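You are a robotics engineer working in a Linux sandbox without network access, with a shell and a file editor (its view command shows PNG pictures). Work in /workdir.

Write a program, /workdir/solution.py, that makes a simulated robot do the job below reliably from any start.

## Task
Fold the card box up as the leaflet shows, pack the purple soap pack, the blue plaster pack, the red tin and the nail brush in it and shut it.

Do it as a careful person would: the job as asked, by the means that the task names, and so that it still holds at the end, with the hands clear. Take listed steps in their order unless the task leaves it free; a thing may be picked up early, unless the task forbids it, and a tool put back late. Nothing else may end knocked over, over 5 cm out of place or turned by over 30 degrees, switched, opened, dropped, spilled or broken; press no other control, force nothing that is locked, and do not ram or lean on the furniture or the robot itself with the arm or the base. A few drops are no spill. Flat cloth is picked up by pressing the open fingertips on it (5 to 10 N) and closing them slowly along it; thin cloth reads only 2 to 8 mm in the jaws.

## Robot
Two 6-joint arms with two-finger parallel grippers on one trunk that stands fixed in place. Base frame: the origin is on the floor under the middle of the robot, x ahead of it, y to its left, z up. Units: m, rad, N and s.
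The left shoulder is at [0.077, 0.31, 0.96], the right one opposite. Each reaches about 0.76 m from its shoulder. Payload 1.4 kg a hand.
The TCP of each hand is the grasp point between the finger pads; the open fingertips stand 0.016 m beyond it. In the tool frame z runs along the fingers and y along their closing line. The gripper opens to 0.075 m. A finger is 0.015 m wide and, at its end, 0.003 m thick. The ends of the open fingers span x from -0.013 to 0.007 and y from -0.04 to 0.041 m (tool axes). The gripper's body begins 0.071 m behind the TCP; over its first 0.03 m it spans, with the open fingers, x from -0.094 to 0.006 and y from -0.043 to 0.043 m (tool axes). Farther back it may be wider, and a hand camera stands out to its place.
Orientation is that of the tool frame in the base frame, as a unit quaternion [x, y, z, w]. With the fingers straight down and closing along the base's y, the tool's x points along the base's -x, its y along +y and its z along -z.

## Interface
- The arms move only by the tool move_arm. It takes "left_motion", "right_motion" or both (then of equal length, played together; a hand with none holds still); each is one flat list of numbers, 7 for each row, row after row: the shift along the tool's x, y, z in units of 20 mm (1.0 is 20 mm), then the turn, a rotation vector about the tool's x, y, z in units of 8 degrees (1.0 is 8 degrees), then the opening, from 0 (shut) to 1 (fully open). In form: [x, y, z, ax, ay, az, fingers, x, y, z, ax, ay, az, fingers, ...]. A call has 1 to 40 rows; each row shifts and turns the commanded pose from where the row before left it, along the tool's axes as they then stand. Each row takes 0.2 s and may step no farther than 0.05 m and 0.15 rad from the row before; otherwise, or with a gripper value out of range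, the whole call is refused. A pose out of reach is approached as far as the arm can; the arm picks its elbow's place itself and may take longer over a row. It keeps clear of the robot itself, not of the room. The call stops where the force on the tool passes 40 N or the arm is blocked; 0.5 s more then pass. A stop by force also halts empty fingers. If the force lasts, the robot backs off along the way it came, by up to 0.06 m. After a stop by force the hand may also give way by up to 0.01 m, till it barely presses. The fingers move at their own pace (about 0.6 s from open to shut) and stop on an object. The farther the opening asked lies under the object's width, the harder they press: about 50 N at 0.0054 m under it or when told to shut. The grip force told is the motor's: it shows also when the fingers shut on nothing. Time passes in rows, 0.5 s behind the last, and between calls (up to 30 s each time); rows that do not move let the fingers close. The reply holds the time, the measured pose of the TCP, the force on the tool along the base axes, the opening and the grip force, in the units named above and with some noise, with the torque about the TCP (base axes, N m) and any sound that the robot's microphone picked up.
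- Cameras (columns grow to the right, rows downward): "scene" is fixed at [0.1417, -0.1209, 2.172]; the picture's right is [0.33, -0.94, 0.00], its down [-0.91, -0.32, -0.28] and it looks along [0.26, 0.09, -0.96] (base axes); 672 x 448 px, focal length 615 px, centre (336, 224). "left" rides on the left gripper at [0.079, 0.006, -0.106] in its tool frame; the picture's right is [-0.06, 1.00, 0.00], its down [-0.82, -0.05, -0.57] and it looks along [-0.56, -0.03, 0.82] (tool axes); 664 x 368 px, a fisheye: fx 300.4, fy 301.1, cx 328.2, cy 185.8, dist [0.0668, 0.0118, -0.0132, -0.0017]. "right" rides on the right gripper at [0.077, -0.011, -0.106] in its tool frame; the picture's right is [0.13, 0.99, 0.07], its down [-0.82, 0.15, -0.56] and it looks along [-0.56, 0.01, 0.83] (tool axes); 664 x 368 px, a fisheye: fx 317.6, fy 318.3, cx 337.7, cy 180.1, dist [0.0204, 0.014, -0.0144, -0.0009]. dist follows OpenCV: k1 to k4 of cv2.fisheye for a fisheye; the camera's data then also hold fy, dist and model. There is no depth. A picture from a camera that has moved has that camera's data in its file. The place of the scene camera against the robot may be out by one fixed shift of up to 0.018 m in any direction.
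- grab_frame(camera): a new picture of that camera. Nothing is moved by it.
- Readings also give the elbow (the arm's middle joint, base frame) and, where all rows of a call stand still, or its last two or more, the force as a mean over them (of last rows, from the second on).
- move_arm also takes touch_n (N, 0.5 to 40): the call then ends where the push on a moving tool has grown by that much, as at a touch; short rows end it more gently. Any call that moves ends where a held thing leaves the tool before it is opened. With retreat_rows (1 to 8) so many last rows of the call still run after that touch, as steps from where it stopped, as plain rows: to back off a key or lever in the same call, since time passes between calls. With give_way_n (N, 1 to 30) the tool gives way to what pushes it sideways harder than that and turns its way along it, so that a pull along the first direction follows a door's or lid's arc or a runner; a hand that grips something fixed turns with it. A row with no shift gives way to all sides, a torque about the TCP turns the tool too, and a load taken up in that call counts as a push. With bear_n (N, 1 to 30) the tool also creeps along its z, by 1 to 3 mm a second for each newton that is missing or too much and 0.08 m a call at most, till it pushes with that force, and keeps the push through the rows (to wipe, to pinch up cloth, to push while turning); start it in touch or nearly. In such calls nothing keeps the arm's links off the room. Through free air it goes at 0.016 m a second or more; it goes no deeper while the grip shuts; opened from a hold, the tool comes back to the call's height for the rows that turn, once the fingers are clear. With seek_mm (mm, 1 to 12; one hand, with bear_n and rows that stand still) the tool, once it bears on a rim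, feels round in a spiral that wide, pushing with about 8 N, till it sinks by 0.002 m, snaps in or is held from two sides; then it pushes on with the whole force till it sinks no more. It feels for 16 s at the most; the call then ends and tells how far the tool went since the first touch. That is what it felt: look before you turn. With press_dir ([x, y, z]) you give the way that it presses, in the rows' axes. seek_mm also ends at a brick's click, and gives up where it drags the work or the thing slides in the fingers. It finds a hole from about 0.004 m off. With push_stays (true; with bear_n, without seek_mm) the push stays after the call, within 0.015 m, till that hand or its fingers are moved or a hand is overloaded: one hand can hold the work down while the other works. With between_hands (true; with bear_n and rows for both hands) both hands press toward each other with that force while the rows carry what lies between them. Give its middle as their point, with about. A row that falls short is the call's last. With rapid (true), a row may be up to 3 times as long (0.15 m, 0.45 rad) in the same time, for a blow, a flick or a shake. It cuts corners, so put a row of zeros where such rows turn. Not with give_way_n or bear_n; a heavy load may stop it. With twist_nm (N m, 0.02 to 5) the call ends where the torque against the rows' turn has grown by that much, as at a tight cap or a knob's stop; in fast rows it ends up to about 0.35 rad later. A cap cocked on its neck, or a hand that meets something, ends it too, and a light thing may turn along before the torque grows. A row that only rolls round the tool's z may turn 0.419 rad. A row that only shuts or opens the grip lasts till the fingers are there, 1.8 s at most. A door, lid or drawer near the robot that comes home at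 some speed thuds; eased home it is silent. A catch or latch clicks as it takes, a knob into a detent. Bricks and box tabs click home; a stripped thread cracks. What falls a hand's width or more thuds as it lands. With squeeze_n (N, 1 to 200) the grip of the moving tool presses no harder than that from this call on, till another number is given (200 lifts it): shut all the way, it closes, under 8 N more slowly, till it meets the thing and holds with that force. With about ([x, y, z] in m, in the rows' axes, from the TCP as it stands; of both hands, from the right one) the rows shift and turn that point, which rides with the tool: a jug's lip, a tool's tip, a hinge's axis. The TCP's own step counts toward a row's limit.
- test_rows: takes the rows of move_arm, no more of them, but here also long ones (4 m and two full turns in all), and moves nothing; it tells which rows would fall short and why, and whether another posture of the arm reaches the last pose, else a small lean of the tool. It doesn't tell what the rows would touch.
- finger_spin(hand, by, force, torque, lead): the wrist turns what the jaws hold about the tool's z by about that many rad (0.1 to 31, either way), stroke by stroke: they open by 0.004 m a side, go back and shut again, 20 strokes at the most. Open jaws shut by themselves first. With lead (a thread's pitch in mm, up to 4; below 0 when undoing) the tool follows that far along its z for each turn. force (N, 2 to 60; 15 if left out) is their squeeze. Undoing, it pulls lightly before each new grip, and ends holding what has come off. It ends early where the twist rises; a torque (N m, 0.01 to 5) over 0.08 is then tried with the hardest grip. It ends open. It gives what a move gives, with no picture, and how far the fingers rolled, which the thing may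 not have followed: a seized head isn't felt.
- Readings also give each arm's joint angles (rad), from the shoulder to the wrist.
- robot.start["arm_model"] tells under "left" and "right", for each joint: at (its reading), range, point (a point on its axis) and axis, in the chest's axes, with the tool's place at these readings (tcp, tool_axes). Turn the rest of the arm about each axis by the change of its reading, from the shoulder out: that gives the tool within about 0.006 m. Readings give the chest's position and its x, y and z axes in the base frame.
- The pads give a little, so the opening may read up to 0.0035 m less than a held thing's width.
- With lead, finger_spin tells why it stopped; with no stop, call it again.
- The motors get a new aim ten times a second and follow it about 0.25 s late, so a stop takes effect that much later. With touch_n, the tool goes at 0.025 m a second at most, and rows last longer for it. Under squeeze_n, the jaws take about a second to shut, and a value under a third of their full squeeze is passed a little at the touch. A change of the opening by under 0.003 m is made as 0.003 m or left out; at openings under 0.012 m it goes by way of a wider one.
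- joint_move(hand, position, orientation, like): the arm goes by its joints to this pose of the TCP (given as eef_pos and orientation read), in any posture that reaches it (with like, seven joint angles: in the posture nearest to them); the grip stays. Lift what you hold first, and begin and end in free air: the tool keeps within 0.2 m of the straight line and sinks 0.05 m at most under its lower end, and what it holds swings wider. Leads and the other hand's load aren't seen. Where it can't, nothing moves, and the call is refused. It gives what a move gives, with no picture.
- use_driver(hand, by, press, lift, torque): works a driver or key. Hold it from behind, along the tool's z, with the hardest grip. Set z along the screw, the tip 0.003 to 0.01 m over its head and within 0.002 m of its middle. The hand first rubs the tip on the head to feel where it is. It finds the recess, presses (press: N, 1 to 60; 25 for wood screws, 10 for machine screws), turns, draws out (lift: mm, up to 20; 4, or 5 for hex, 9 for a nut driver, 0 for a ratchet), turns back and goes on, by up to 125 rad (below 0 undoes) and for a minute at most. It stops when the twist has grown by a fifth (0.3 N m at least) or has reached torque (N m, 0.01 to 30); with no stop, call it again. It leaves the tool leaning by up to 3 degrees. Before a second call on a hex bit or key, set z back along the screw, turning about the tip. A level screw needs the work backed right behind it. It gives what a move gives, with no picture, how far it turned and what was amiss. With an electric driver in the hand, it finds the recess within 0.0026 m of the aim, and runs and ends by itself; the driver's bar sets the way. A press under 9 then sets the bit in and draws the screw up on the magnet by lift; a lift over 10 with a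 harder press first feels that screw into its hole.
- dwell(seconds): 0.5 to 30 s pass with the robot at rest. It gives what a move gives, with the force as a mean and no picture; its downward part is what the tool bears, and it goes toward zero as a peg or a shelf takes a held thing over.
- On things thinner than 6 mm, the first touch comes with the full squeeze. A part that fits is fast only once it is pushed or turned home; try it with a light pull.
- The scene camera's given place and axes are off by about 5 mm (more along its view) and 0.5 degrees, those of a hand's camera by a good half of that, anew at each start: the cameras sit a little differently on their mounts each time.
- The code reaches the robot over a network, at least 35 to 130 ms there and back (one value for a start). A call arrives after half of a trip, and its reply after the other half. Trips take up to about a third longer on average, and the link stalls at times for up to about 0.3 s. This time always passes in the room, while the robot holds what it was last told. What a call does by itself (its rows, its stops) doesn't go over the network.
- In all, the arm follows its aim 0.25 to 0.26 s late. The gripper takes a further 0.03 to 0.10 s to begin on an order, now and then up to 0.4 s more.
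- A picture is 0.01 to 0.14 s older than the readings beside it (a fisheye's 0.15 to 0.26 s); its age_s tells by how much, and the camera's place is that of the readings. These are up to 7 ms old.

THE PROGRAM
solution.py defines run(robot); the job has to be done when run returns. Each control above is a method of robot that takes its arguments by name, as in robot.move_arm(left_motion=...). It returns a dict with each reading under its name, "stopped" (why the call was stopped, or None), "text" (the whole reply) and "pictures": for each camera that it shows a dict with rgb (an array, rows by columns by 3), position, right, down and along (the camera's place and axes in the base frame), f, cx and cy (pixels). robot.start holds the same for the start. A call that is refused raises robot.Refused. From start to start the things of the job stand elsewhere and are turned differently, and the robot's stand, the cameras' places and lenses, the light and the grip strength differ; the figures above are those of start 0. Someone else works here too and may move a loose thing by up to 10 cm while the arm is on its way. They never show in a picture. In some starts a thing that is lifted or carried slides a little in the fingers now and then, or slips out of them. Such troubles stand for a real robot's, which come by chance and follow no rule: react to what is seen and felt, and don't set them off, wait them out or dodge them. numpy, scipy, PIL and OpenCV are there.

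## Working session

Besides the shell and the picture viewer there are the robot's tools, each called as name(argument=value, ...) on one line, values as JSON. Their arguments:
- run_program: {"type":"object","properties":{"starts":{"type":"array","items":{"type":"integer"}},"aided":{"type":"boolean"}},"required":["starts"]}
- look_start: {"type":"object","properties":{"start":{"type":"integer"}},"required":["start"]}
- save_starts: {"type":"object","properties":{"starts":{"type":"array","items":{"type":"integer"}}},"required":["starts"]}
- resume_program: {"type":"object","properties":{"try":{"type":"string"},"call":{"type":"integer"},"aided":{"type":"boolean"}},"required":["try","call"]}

Start 0 reads:
time_s: 0.0
left_eef_pos: [0.2679, 0.4502, 0.9835]
left_orientation: [-0.004, 1.0, 0.002, -0.007]
left_wrist_force: [-0.5, -0.4, 0.0]
left_moment: [-0.02, 0.01, 0.01]
left_width: 0.0752
left_grasp_force: 0.0
left_joint angles: [-0.532, 0.091, 0.0, 1.719, 1.342, 1.581, -0.525]
left_elbow: [0.098, 0.3221, 1.2231]
right_eef_pos: [0.2572, -0.4743, 0.9885]
right_orientation: [0.004, 1.0, -0.004, -0.001]
right_wrist_force: [0.0, -0.1, -0.5]
right_moment: [0.0, -0.01, 0.03]
right_width: 0.0752
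right_grasp_force: 0.1
right_joint angles: [-0.623, 0.094, 0.0, 1.693, 1.351, 1.58, -0.614]
right_elbow: [0.0968, -0.326, 1.223]
chest position: [-0.0001, 0.0, 0.96]
chest axes: [[1.0, 0.0, 0.0], [0.0, 1.0, 0.0], [0.0, 0.0, 1.0]]
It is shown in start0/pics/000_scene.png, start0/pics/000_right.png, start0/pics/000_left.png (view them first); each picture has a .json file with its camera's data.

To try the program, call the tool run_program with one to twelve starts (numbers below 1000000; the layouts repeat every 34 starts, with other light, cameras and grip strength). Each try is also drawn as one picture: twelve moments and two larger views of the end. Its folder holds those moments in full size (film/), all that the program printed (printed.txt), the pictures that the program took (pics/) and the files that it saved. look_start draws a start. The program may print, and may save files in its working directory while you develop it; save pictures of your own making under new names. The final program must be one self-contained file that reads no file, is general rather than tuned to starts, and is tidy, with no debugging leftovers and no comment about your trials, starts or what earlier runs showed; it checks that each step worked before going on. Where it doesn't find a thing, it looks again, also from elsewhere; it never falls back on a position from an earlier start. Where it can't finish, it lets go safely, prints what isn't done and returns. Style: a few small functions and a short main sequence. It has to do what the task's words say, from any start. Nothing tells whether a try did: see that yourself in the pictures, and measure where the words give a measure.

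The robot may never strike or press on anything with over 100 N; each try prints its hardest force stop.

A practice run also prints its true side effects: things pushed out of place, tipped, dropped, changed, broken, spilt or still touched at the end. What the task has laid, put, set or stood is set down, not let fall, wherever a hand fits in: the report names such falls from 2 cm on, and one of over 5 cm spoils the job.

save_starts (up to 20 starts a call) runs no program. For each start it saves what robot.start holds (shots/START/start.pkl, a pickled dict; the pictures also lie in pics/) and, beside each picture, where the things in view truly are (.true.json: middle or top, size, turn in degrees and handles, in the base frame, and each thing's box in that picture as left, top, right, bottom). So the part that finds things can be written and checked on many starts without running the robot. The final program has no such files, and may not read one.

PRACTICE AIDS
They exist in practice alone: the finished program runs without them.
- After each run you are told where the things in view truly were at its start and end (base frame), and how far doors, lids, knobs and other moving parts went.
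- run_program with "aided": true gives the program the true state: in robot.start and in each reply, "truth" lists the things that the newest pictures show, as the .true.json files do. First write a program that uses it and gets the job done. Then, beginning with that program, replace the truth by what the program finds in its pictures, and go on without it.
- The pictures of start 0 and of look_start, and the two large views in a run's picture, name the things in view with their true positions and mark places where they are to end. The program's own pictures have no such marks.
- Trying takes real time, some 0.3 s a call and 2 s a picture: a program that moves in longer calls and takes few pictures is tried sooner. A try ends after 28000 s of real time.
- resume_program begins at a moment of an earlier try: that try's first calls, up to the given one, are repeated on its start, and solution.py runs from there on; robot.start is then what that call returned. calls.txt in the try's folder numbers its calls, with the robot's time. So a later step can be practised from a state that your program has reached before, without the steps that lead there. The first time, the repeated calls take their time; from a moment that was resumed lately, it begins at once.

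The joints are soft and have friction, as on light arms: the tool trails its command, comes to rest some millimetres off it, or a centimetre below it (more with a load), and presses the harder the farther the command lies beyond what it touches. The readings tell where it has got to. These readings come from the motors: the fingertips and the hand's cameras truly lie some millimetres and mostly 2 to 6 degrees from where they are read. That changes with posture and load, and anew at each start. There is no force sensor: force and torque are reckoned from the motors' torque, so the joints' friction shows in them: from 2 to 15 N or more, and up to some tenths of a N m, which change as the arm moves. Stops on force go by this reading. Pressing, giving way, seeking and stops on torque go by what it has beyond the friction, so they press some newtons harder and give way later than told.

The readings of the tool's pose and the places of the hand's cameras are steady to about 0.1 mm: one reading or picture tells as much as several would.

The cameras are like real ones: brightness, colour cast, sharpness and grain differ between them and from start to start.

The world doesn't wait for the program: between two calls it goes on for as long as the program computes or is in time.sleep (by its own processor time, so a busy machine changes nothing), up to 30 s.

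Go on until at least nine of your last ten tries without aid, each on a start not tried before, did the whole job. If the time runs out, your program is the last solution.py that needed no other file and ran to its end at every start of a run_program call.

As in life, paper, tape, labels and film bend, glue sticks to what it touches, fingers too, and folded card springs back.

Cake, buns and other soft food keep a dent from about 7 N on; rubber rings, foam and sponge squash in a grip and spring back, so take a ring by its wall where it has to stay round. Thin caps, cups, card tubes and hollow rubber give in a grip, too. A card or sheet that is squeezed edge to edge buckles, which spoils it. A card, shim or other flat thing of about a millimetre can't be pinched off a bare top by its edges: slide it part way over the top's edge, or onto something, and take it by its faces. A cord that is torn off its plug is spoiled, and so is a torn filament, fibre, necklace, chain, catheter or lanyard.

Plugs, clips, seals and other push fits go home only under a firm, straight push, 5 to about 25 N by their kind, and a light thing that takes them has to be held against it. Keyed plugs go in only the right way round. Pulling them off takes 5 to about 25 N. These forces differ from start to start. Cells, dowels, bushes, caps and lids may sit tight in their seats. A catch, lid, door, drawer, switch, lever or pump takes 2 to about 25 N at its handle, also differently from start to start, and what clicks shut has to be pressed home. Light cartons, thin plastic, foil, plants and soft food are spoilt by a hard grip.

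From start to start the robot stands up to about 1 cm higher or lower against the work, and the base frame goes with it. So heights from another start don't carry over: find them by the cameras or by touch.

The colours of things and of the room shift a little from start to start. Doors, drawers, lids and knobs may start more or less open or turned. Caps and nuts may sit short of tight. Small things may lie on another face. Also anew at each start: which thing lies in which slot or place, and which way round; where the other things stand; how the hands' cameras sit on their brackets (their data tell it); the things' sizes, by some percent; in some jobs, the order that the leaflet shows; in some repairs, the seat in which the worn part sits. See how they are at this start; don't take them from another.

```bash
cd /workdir && ls -laR . | head -50 && cat start0/pics/*.json; nproc; python3 -c "import cv2, scipy, numpy; print(cv2.__version__, scipy.__version__, numpy.__version__)"
```

```text
.:
total 16
drwxr-xr-x  4 agent agent 4096 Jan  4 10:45 .
drwxr-xr-x 22 root  root  4096 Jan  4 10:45 ..
drwxr-xr-x  2 agent agent 4096 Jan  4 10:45 pics
drwxr-xr-x  3 agent agent 4096 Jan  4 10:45 start0

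./pics:
total 8
drwxr-xr-x 2 agent agent 4096 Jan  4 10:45 .
drwxr-xr-x 4 agent agent 4096 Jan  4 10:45 ..

./start0:
total 12
drwxr-xr-x 3 agent agent 4096 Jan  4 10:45 .
drwxr-xr-x 4 agent agent 4096 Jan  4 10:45 ..
drwxr-xr-x 2 agent agent 4096 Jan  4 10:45 pics

./start0/pics:
total 1020
drwxr-xr-x 2 agent agent   4096 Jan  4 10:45 .
drwxr-xr-x 3 agent agent   4096 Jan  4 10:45 ..
-rw-r--r-- 1 agent agent    273 Jan  1  1970 000_left.json
-rw-r--r-- 1 agent agent 270563 Jan  1  1970 000_left.png
-rw-r--r-- 1 agent agent    277 Jan  1  1970 000_right.json
-rw-r--r-- 1 agent agent 337423 Jan  1  1970 000_right.png
-rw-r--r-- 1 agent agent    197 Jan  1  1970 000_scene.json
-rw-r--r-- 1 agent agent 408961 Jan  1  1970 000_scene.png
{"position": [0.19, 0.455, 1.0903], "right": [0.0521, 0.9986, 0.0051], "down": [0.8309, -0.0462, 0.5544], "along": [0.5539, -0.0247, -0.8323], "f": 300.4, "cx": 328.2, "cy": 185.8, "fy": 301.1, "dist": [0.0668, 0.0118, -0.0132, -0.0017], "model": "fisheye", "age_s": 0.253}{"position": [0.1809, -0.4839, 1.0936], "right": [-0.1196, 0.9894, -0.0825], "down": [0.8206, 0.1453, 0.5528], "along": [0.5588, -0.0016, -0.8292], "f": 317.6, "cx": 337.7, "cy": 180.1, "fy": 318.3, "dist": [0.0204, 0.014, -0.0144, -0.0009], "model": "fisheye", "age_s": 0.244}{"position": [0.1417, -0.1209, 2.172], "right": [0.3295, -0.9442, 0.0], "down": [-0.9074, -0.3166, -0.2763], "along": [0.2609, 0.091, -0.9611], "f": 615.4, "cx": 336.0, "cy": 224.0, "age_s": 0.101}2
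4.12.0 1.16.1 2.3.5
```

View /workdir/start0/pics/000_scene.png

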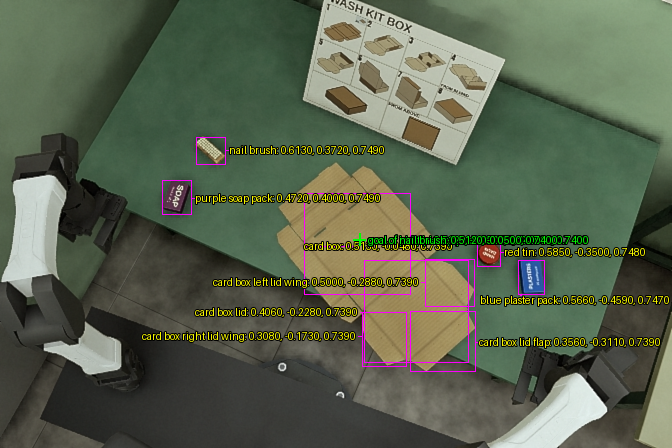

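View /workdir/start0/pics/000_right.png

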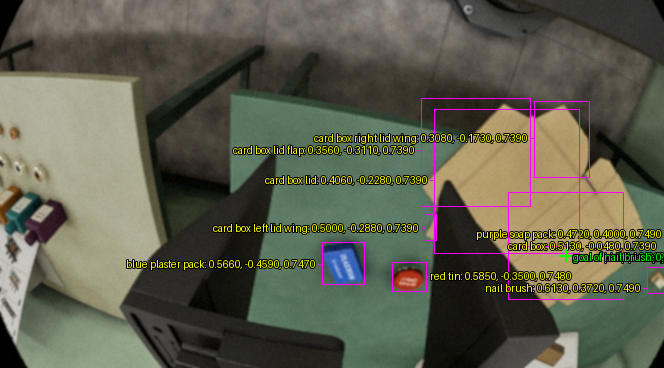

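View /workdir/start0/pics/000_left.png

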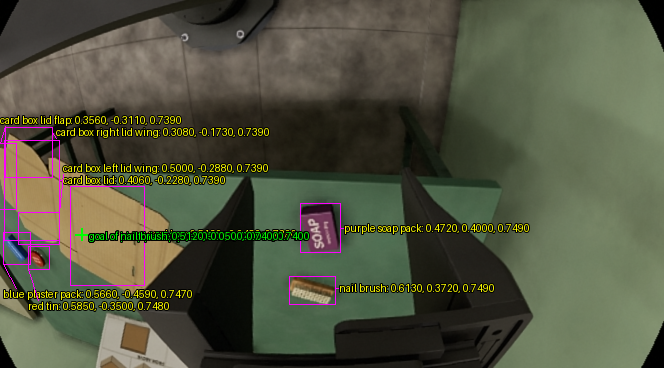

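save_starts(starts=[0,1,2,3,4,5,6,7,8,9,10,11,12,13,14,15,16,17,18,19])

```text
shots/0: start.pkl, pics/000_scene.true.json, pics/000_right.true.json, pics/000_left.true.json
shots/1: start.pkl, pics/000_scene.true.json, pics/000_right.true.json, pics/000_left.true.json
shots/2: start.pkl, pics/000_scene.true.json, pics/000_right.true.json, pics/000_left.true.json
shots/3: start.pkl, pics/000_scene.true.json, pics/000_right.true.json, pics/000_left.true.json
shots/4: start.pkl, pics/000_scene.true.json, pics/000_right.true.json, pics/000_left.true.json
shots/5: start.pkl, pics/000_scene.true.json, pics/000_right.true.json, pics/000_left.true.json
shots/6: start.pkl, pics/000_scene.true.json, pics/000_right.true.json, pics/000_left.true.json
shots/7: start.pkl, pics/000_scene.true.json, pics/000_right.true.json, pics/000_left.true.json
shots/8: start.pkl, pics/000_scene.true.json, pics/000_right.true.json, pics/000_left.true.json
shots/9: start.pkl, pics/000_scene.true.json, pics/000_right.true.json, pics/000_left.true.json
shots/10: start.pkl, pics/000_scene.true.json, pics/000_right.true.json, pics/000_left.true.json
shots/11: start.pkl, pics/000_scene.true.json, pics/000_right.true.json, pics/000_left.true.json
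shots/12: start.pkl, pics/000_scene.true.json, pics/000_right.true.json, pics/000_left.true.json
shots/13: start.pkl, pics/000_scene.true.json, pics/000_right.true.json, pics/000_left.true.json
shots/14: start.pkl, pics/000_scene.true.json, pics/000_right.true.json, pics/000_left.true.json
shots/15: start.pkl, pics/000_scene.true.json, pics/000_right.true.json, pics/000_left.true.json
shots/16: start.pkl, pics/000_scene.true.json, pics/000_right.true.json, pics/000_left.true.json
shots/17: start.pkl, pics/000_scene.true.json, pics/000_right.true.json, pics/000_left.true.json
shots/18: start.pkl, pics/000_scene.true.json, pics/000_right.true.json, pics/000_left.true.json
shots/19: start.pkl, pics/000_scene.true.json, pics/000_right.true.json, pics/000_left.true.json
```

```bash
cd /workdir && ls -R shots/0; cat shots/0/pics/000_scene.true.json; python3 -c "
import pickle
s=pickle.load(open('shots/0/start.pkl','rb'))
for k,v in s.items():
    if k=='pictures':
        for c,p in v.items(): print(c,{a:(b if a!='rgb' else b.shape) for a,b in p.items()})
    else: print(k,v)
"
```

```text
shots/0:
pics
start.pkl

shots/0/pics:
000_left.json
000_left.png
000_left.true.json
000_right.json
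000_right.png
000_right.true.json
000_scene.json
000_scene.png
000_scene.true.json
{"time_s": 0.0, "things": [{"name": "card box", "centre": [0.513, -0.048, 0.739], "size": [0.193, 0.163, 0.003], "yaw": 149.0, "tilt": 0, "foot_top_z": [0.737, 0.74], "box": [304, 193, 410, 294]}, {"name": "purple soap pack", "centre": [0.472, 0.4, 0.749], "size": [0.071, 0.045, 0.023], "yaw": -174.0, "tilt": 0, "foot_top_z": [0.737, 0.76], "box": [162, 180, 191, 214]}, {"name": "card box inside", "top": [0.512, -0.05, 0.74], "size": [0.166, 0.126], "yaw": 149.0}, {"name": "blue plaster pack", "centre": [0.566, -0.459, 0.747], "size": [0.077, 0.048, 0.019], "yaw": 21.0, "tilt": 0, "foot_top_z": [0.737, 0.756], "box": [518, 260, 544, 294]}, {"name": "red tin", "centre": [0.585, -0.35, 0.748], "size": [0.052, 0.052, 0.021], "yaw": 84.0, "tilt": 0, "foot_top_z": [0.737, 0.758], "box": [477, 242, 500, 266]}, {"name": "nail brush", "centre": [0.613, 0.372, 0.749], "size": [0.076, 0.03, 0.024], "yaw": 67.0, "tilt": 0, "foot_top_z": [0.737, 0.761], "box": [196, 137, 225, 164]}, {"name": "card box lid flap", "centre": [0.356, -0.311, 0.739], "handles": [[0.349, -0.323, 0.739]], "moves": "turns", "axis": [-0.86, 0.51, 0.0], "pivot": [0.366, -0.293, 0.739], "now": 0.0, "shut_open": [90.0, 0.0], "box": [410, 311, 475, 371]}, {"name": "card box lid", "centre": [0.406, -0.228, 0.739], "moves": "turns", "axis": [-0.86, 0.51, 0.0], "pivot": [0.445, -0.162, 0.739], "now": -0.0, "shut_open": [90.0, 0.0], "box": [364, 260, 468, 362]}, {"name": "card box right lid wing", "centre": [0.308, -0.173, 0.739], "handles": [[0.289, -0.176, 0.739]], "moves": "turns", "axis": [0.51, 0.86, 0.0], "pivot": [0.327, -0.181, 0.739], "now": 0.0, "shut_open": [90.0, 0.0], "box": [362, 312, 406, 366]}, {"name": "card box left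 lid wing", "centre": [0.5, -0.288, 0.739], "handles": [[0.507, -0.306, 0.739]], "moves": "turns", "axis": [-0.51, -0.86, 0.0], "pivot": [0.485, -0.275, 0.739], "now": 0.0, "shut_open": [90.0, 0.0], "box": [425, 259, 474, 306]}]}stopped None
text time_s: 0.0
left_eef_pos: [0.2679, 0.4502, 0.9835]
left_orientation: [-0.004, 1.0, 0.002, -0.007]
left_wrist_force: [-0.5, -0.4, 0.0]
left_moment: [-0.02, 0.01, 0.01]
left_width: 0.0752
left_grasp_force: 0.0
left_joint angles: [-0.532, 0.091, 0.0, 1.719, 1.342, 1.581, -0.525]
left_elbow: [0.098, 0.3221, 1.2231]
right_eef_pos: [0.2572, -0.4743, 0.9885]
right_orientation: [0.004, 1.0, -0.004, -0.001]
right_wrist_force: [0.0, -0.1, -0.5]
right_moment: [0.0, -0.01, 0.03]
right_width: 0.0752
right_grasp_force: 0.1
right_joint angles: [-0.623, 0.094, 0.0, 1.693, 1.351, 1.58, -0.614]
right_elbow: [0.0968, -0.326, 1.223]
chest position: [-0.0001, 0.0, 0.96]
chest axes: [[1.0, 0.0, 0.0], [0.0, 1.0, 0.0], [0.0, 0.0, 1.0]]
time_s 0.0
left_eef_pos [0.2679, 0.4502, 0.9835]
left_orientation [-0.004, 1.0, 0.002, -0.007]
left_wrist_force [-0.5, -0.4, 0.0]
left_moment [-0.02, 0.01, 0.01]
left_width 0.0752
left_grasp_force 0.0
left_joint angles [-0.532, 0.091, 0.0, 1.719, 1.342, 1.581, -0.525]
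left_elbow [0.098, 0.3221, 1.2231]
right_eef_pos [0.2572, -0.4743, 0.9885]
right_orientation [0.004, 1.0, -0.004, -0.001]
right_wrist_force [0.0, -0.1, -0.5]
right_moment [0.0, -0.01, 0.03]
right_width 0.0752
right_grasp_force 0.1
right_joint angles [-0.623, 0.094, 0.0, 1.693, 1.351, 1.58, -0.614]
right_elbow [0.0968, -0.326, 1.223]
chest position [-0.0001, 0.0, 0.96]
chest axes [[1.0, 0.0, 0.0], [0.0, 1.0, 0.0], [0.0, 0.0, 1.0]]
scene {'position': array([ 0.1417, -0.1209,  2.172 ]), 'right': array([ 0.3295, -0.9442,  0.    ]), 'down': array([-0.9074, -0.3166, -0.2763]), 'along': array([ 0.2609,  0.091 , -0.9611]), 'f': 615.4, 'cx': 336.0, 'cy': 224.0, 'age_s': 0.101, 'rgb': (448, 672, 3)}
right {'position': array([ 0.1809, -0.4839,  1.0936]), 'right': array([-0.1196,  0.9894, -0.0825]), 'down': array([0.8206, 0.1453, 0.5528]), 'along': array([ 0.5588, -0.0016, -0.8292]), 'f': 317.6, 'cx': 337.7, 'cy': 180.1, 'fy': 318.3, 'dist': array([ 0.0204,  0.014 , -0.0144, -0.0009]), 'model': 'fisheye', 'age_s': 0.244, 'rgb': (368, 664, 3)}
left {'position': array([0.19  , 0.455 , 1.0903]), 'right': array([0.0521, 0.9986, 0.0051]), 'down': array([ 0.8309, -0.0462,  0.5544]), 'along': array([ 0.5539, -0.0247, -0.8323]), 'f': 300.4, 'cx': 328.2, 'cy': 185.8, 'fy': 301.1, 'dist': array([ 0.0668,  0.0118, -0.0132, -0.0017]), 'model': 'fisheye', 'age_s': 0.253, 'rgb': (368, 664, 3)}
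arm_model {'left': {'at': [-0.53285, 0.09058, 0.0, 1.7195, 1.34216, 1.58057, -0.525], 'range': [[-2.58309, 3.01942], [-1.53589, 2.05949], [0.0, 0.0], [0.03491, 3.05433], [-1.53589, 1.53589], [0.03491, 3.10669], [-2.05949, 2.05949]], 'point': [[0.06, 0.3, -0.0409], [0.0772, 0.3101, 0.0], [0.0772, 0.3101, 0.0], [0.0978, 0.3223, 0.2629], [0.3151, 0.4504, 0.2631], [0.3484, 0.4701, 0.1887], [0.3139, 0.4501, 0.1538]], 'axis': [[0.0, 0.0, -1.0], [-0.508, 0.8614, 0.0], [0.0, 0.0, 0.0], [-0.508, 0.8614, 0.0], [-0.508, 0.8614, 0.0], [0.8613, 0.508, -0.0107], [0.0142, -0.003, 0.9999]], 'slides': [False, False, False, False, False, False, False], 'tcp': [0.268, 0.4502, 0.0235], 'tool_axes': [[-0.9999, -0.0079, 0.0142], [-0.0078, 1.0, 0.0031], [-0.0142, 0.003, -0.9999]]}, 'right': {'at': [-0.62256, 0.09495, 0.0, 1.69245, 1.35158, 1.57882, -0.61453], 'range': [[-2.58309, 3.01942], [-1.53589, 2.05949], [0.0, 0.0], [0.03491, 3.05433], [-1.53589, 1.53589], [0.03491, 3.10669], [-2.05949, 2.05949]], 'point': [[0.06, -0.3, -0.0409], [0.0763, -0.3116, 0.0], [0.0763, -0.3116, 0.0], [0.0966, -0.3262, 0.2628], [0.3015, -0.4733, 0.2687], [0.3337, -0.4964, 0.1948], [0.3015, -0.4737, 0.1594]], 'axis': [[0.0, 0.0, 1.0], [0.5831, 0.8124, 0.0], [0.0, 0.0, 0.0], [0.5831, 0.8124, 0.0], [0.5831, 0.8124, 0.0], [-0.8124, 0.5831, -0.0025], [-0.0026, -0.008, -1.0]], 'slides': [False, False, False, False, False, False, False], 'tcp': [0.2572, -0.4744, 0.0285], 'tool_axes': [[-1.0, 0.008, 0.0026], [0.0079, 0.9999, -0.008], [-0.0026, -0.008, -1.0]]}}
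```

save_starts(starts=[20,21,22,23,24,25,26,27,28,29,30,31,32,33])

```text
shots/20: start.pkl, pics/000_scene.true.json, pics/000_right.true.json, pics/000_left.true.json
shots/21: start.pkl, pics/000_scene.true.json, pics/000_right.true.json, pics/000_left.true.json
shots/22: start.pkl, pics/000_scene.true.json, pics/000_right.true.json, pics/000_left.true.json
shots/23: start.pkl, pics/000_scene.true.json, pics/000_right.true.json, pics/000_left.true.json
shots/24: start.pkl, pics/000_scene.true.json, pics/000_right.true.json, pics/000_left.true.json
shots/25: start.pkl, pics/000_scene.true.json, pics/000_right.true.json, pics/000_left.true.json
shots/26: start.pkl, pics/000_scene.true.json, pics/000_right.true.json, pics/000_left.true.json
shots/27: start.pkl, pics/000_scene.true.json, pics/000_right.true.json, pics/000_left.true.json
shots/28: start.pkl, pics/000_scene.true.json, pics/000_right.true.json, pics/000_left.true.json
shots/29: start.pkl, pics/000_scene.true.json, pics/000_right.true.json, pics/000_left.true.json
shots/30: start.pkl, pics/000_scene.true.json, pics/000_right.true.json, pics/000_left.true.json
shots/31: start.pkl, pics/000_scene.true.json, pics/000_right.true.json, pics/000_left.true.json
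shots/32: start.pkl, pics/000_scene.true.json, pics/000_right.true.json, pics/000_left.true.json
shots/33: start.pkl, pics/000_scene.true.json, pics/000_right.true.json, pics/000_left.true.json
```

```bash
cd /workdir && mkdir -p v && python3 -c "
from PIL import Image
im=Image.open('shots/0/pics/000_scene.png')
im.crop((290,0,520,180)).resize((1380,1080),Image.LANCZOS).save('v/leaf.png')
im.crop((260,150,500,390)).resize((1200,1200),Image.LANCZOS).save('v/blank.png')
M=Image.new('RGB',(672*3,448*4))
for i in range(12):
    M.paste(Image.open(f'shots/{i}/pics/000_scene.png'),((i%3)*672,(i//3)*448))
M.save('v/m0.png')
import json
for i in range(34):
    t=json.load(open(f'shots/{i}/pics/000_scene.true.json'))['things']
    print(i,' | '.join(f\"{x['name'][:9]} {x.get('centre',x.get('top'))} {x.get('size')} {x.get('yaw')}\" for x in t if x['name'] in ('card box','card box inside')))
"
```

```text
0 card box [0.513, -0.048, 0.739] [0.193, 0.163, 0.003] 149.0 | card box  [0.512, -0.05, 0.74] [0.166, 0.126] 149.0
1 card box [0.466, -0.126, 0.743] [0.193, 0.163, 0.003] 11.0 | card box  [0.466, -0.124, 0.744] [0.166, 0.126] 11.0
2 card box [0.353, -0.051, 0.744] [0.193, 0.163, 0.003] -2.0 | card box  [0.353, -0.049, 0.745] [0.166, 0.126] -2.0
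3 card box [0.517, -0.183, 0.748] [0.193, 0.163, 0.003] 19.0 | card box  [0.516, -0.181, 0.749] [0.166, 0.126] 19.0
4 card box [0.398, -0.034, 0.735] [0.193, 0.163, 0.003] 19.0 | card box  [0.398, -0.032, 0.736] [0.166, 0.126] 19.0
5 card box [0.464, 0.108, 0.75] [0.193, 0.163, 0.003] 160.0 | card box  [0.463, 0.106, 0.751] [0.166, 0.126] 160.0
6 card box [0.492, -0.163, 0.746] [0.193, 0.163, 0.003] -1.0 | card box  [0.492, -0.161, 0.748] [0.166, 0.126] -1.0
7 card box [0.488, -0.238, 0.747] [0.193, 0.163, 0.003] 12.0 | card box  [0.487, -0.237, 0.748] [0.166, 0.126] 12.0
8 card box [0.483, -0.062, 0.748] [0.193, 0.163, 0.003] 156.0 | card box  [0.482, -0.064, 0.75] [0.166, 0.126] 156.0
9 card box [0.498, -0.147, 0.737] [0.193, 0.163, 0.003] -24.0 | card box  [0.499, -0.146, 0.738] [0.166, 0.126] -24.0
10 card box [0.409, -0.084, 0.747] [0.193, 0.163, 0.003] -14.0 | card box  [0.409, -0.082, 0.749] [0.166, 0.126] -14.0
11 card box [0.37, 0.104, 0.732] [0.193, 0.163, 0.003] 23.0 | card box  [0.37, 0.105, 0.733] [0.166, 0.126] 23.0
12 card box [0.482, -0.022, 0.751] [0.193, 0.163, 0.003] -22.0 | card box  [0.483, -0.02, 0.752] [0.166, 0.126] -22.0
13 card box [0.382, -0.113, 0.734] [0.193, 0.163, 0.003] -4.0 | card box  [0.382, -0.112, 0.735] [0.166, 0.126] -4.0
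14 card box [0.348, -0.016, 0.737] [0.193, 0.163, 0.003] -3.0 | card box  [0.349, -0.015, 0.739] [0.166, 0.126] -3.0
15 card box [0.482, 0.024, 0.75] [0.193, 0.163, 0.003] -161.0 | card box  [0.482, 0.022, 0.752] [0.166, 0.126] -161.0
16 card box [0.412, -0.129, 0.742] [0.193, 0.163, 0.003] 1.0 | card box  [0.412, -0.127, 0.744] [0.166, 0.126] 1.0
17 card box [0.479, -0.245, 0.735] [0.193, 0.163, 0.003] 16.0 | card box  [0.479, -0.243, 0.736] [0.166, 0.126] 16.0
18 card box [0.501, -0.159, 0.734] [0.193, 0.163, 0.003] -5.0 | card box  [0.501, -0.157, 0.735] [0.166, 0.126] -5.0
19 card box [0.325, -0.075, 0.75] [0.193, 0.163, 0.003] -8.0 | card box  [0.326, -0.073, 0.752] [0.166, 0.126] -8.0
20 card box [0.394, -0.087, 0.735] [0.193, 0.163, 0.003] -5.0 | card box  [0.394, -0.085, 0.736] [0.166, 0.126] -5.0
21 card box [0.384, -0.207, 0.738] [0.193, 0.163, 0.003] 26.0 | card box  [0.383, -0.206, 0.74] [0.166, 0.126] 26.0
22 card box [0.462, -0.11, 0.74] [0.193, 0.163, 0.003] -22.0 | card box  [0.462, -0.108, 0.741] [0.166, 0.126] -22.0
23 card box [0.364, -0.043, 0.742] [0.193, 0.163, 0.003] -42.0 | card box  [0.365, -0.041, 0.743] [0.166, 0.126] -42.0
24 card box [0.476, -0.07, 0.739] [0.193, 0.163, 0.003] -14.0 | card box  [0.477, -0.068, 0.741] [0.166, 0.126] -14.0
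25 card box [0.433, -0.204, 0.737] [0.193, 0.163, 0.003] 34.0 | card box  [0.432, -0.202, 0.738] [0.166, 0.126] 34.0
26 card box [0.392, -0.119, 0.74] [0.193, 0.163, 0.003] -19.0 | card box  [0.392, -0.118, 0.741] [0.166, 0.126] -19.0
27 card box [0.389, 0.079, 0.736] [0.193, 0.163, 0.003] 159.0 | card box  [0.389, 0.077, 0.737] [0.166, 0.126] 159.0
28 card box [0.412, -0.09, 0.742] [0.193, 0.163, 0.003] -4.0 | card box  [0.412, -0.088, 0.743] [0.166, 0.126] -4.0
29 card box [0.495, -0.173, 0.742] [0.193, 0.163, 0.003] -30.0 | card box  [0.496, -0.172, 0.743] [0.166, 0.126] -30.0
30 card box [0.498, -0.066, 0.734] [0.193, 0.163, 0.003] -12.0 | card box  [0.499, -0.064, 0.735] [0.166, 0.126] -12.0
31 card box [0.499, -0.073, 0.734] [0.193, 0.163, 0.003] 27.0 | card box  [0.498, -0.072, 0.736] [0.166, 0.126] 27.0
32 card box [0.508, -0.152, 0.741] [0.193, 0.163, 0.003] 15.0 | card box  [0.507, -0.151, 0.743] [0.166, 0.126] 15.0
33 card box [0.468, 0.006, 0.75] [0.193, 0.163, 0.003] 26.0 | card box  [0.467, 0.007, 0.752] [0.166, 0.126] 26.0
```

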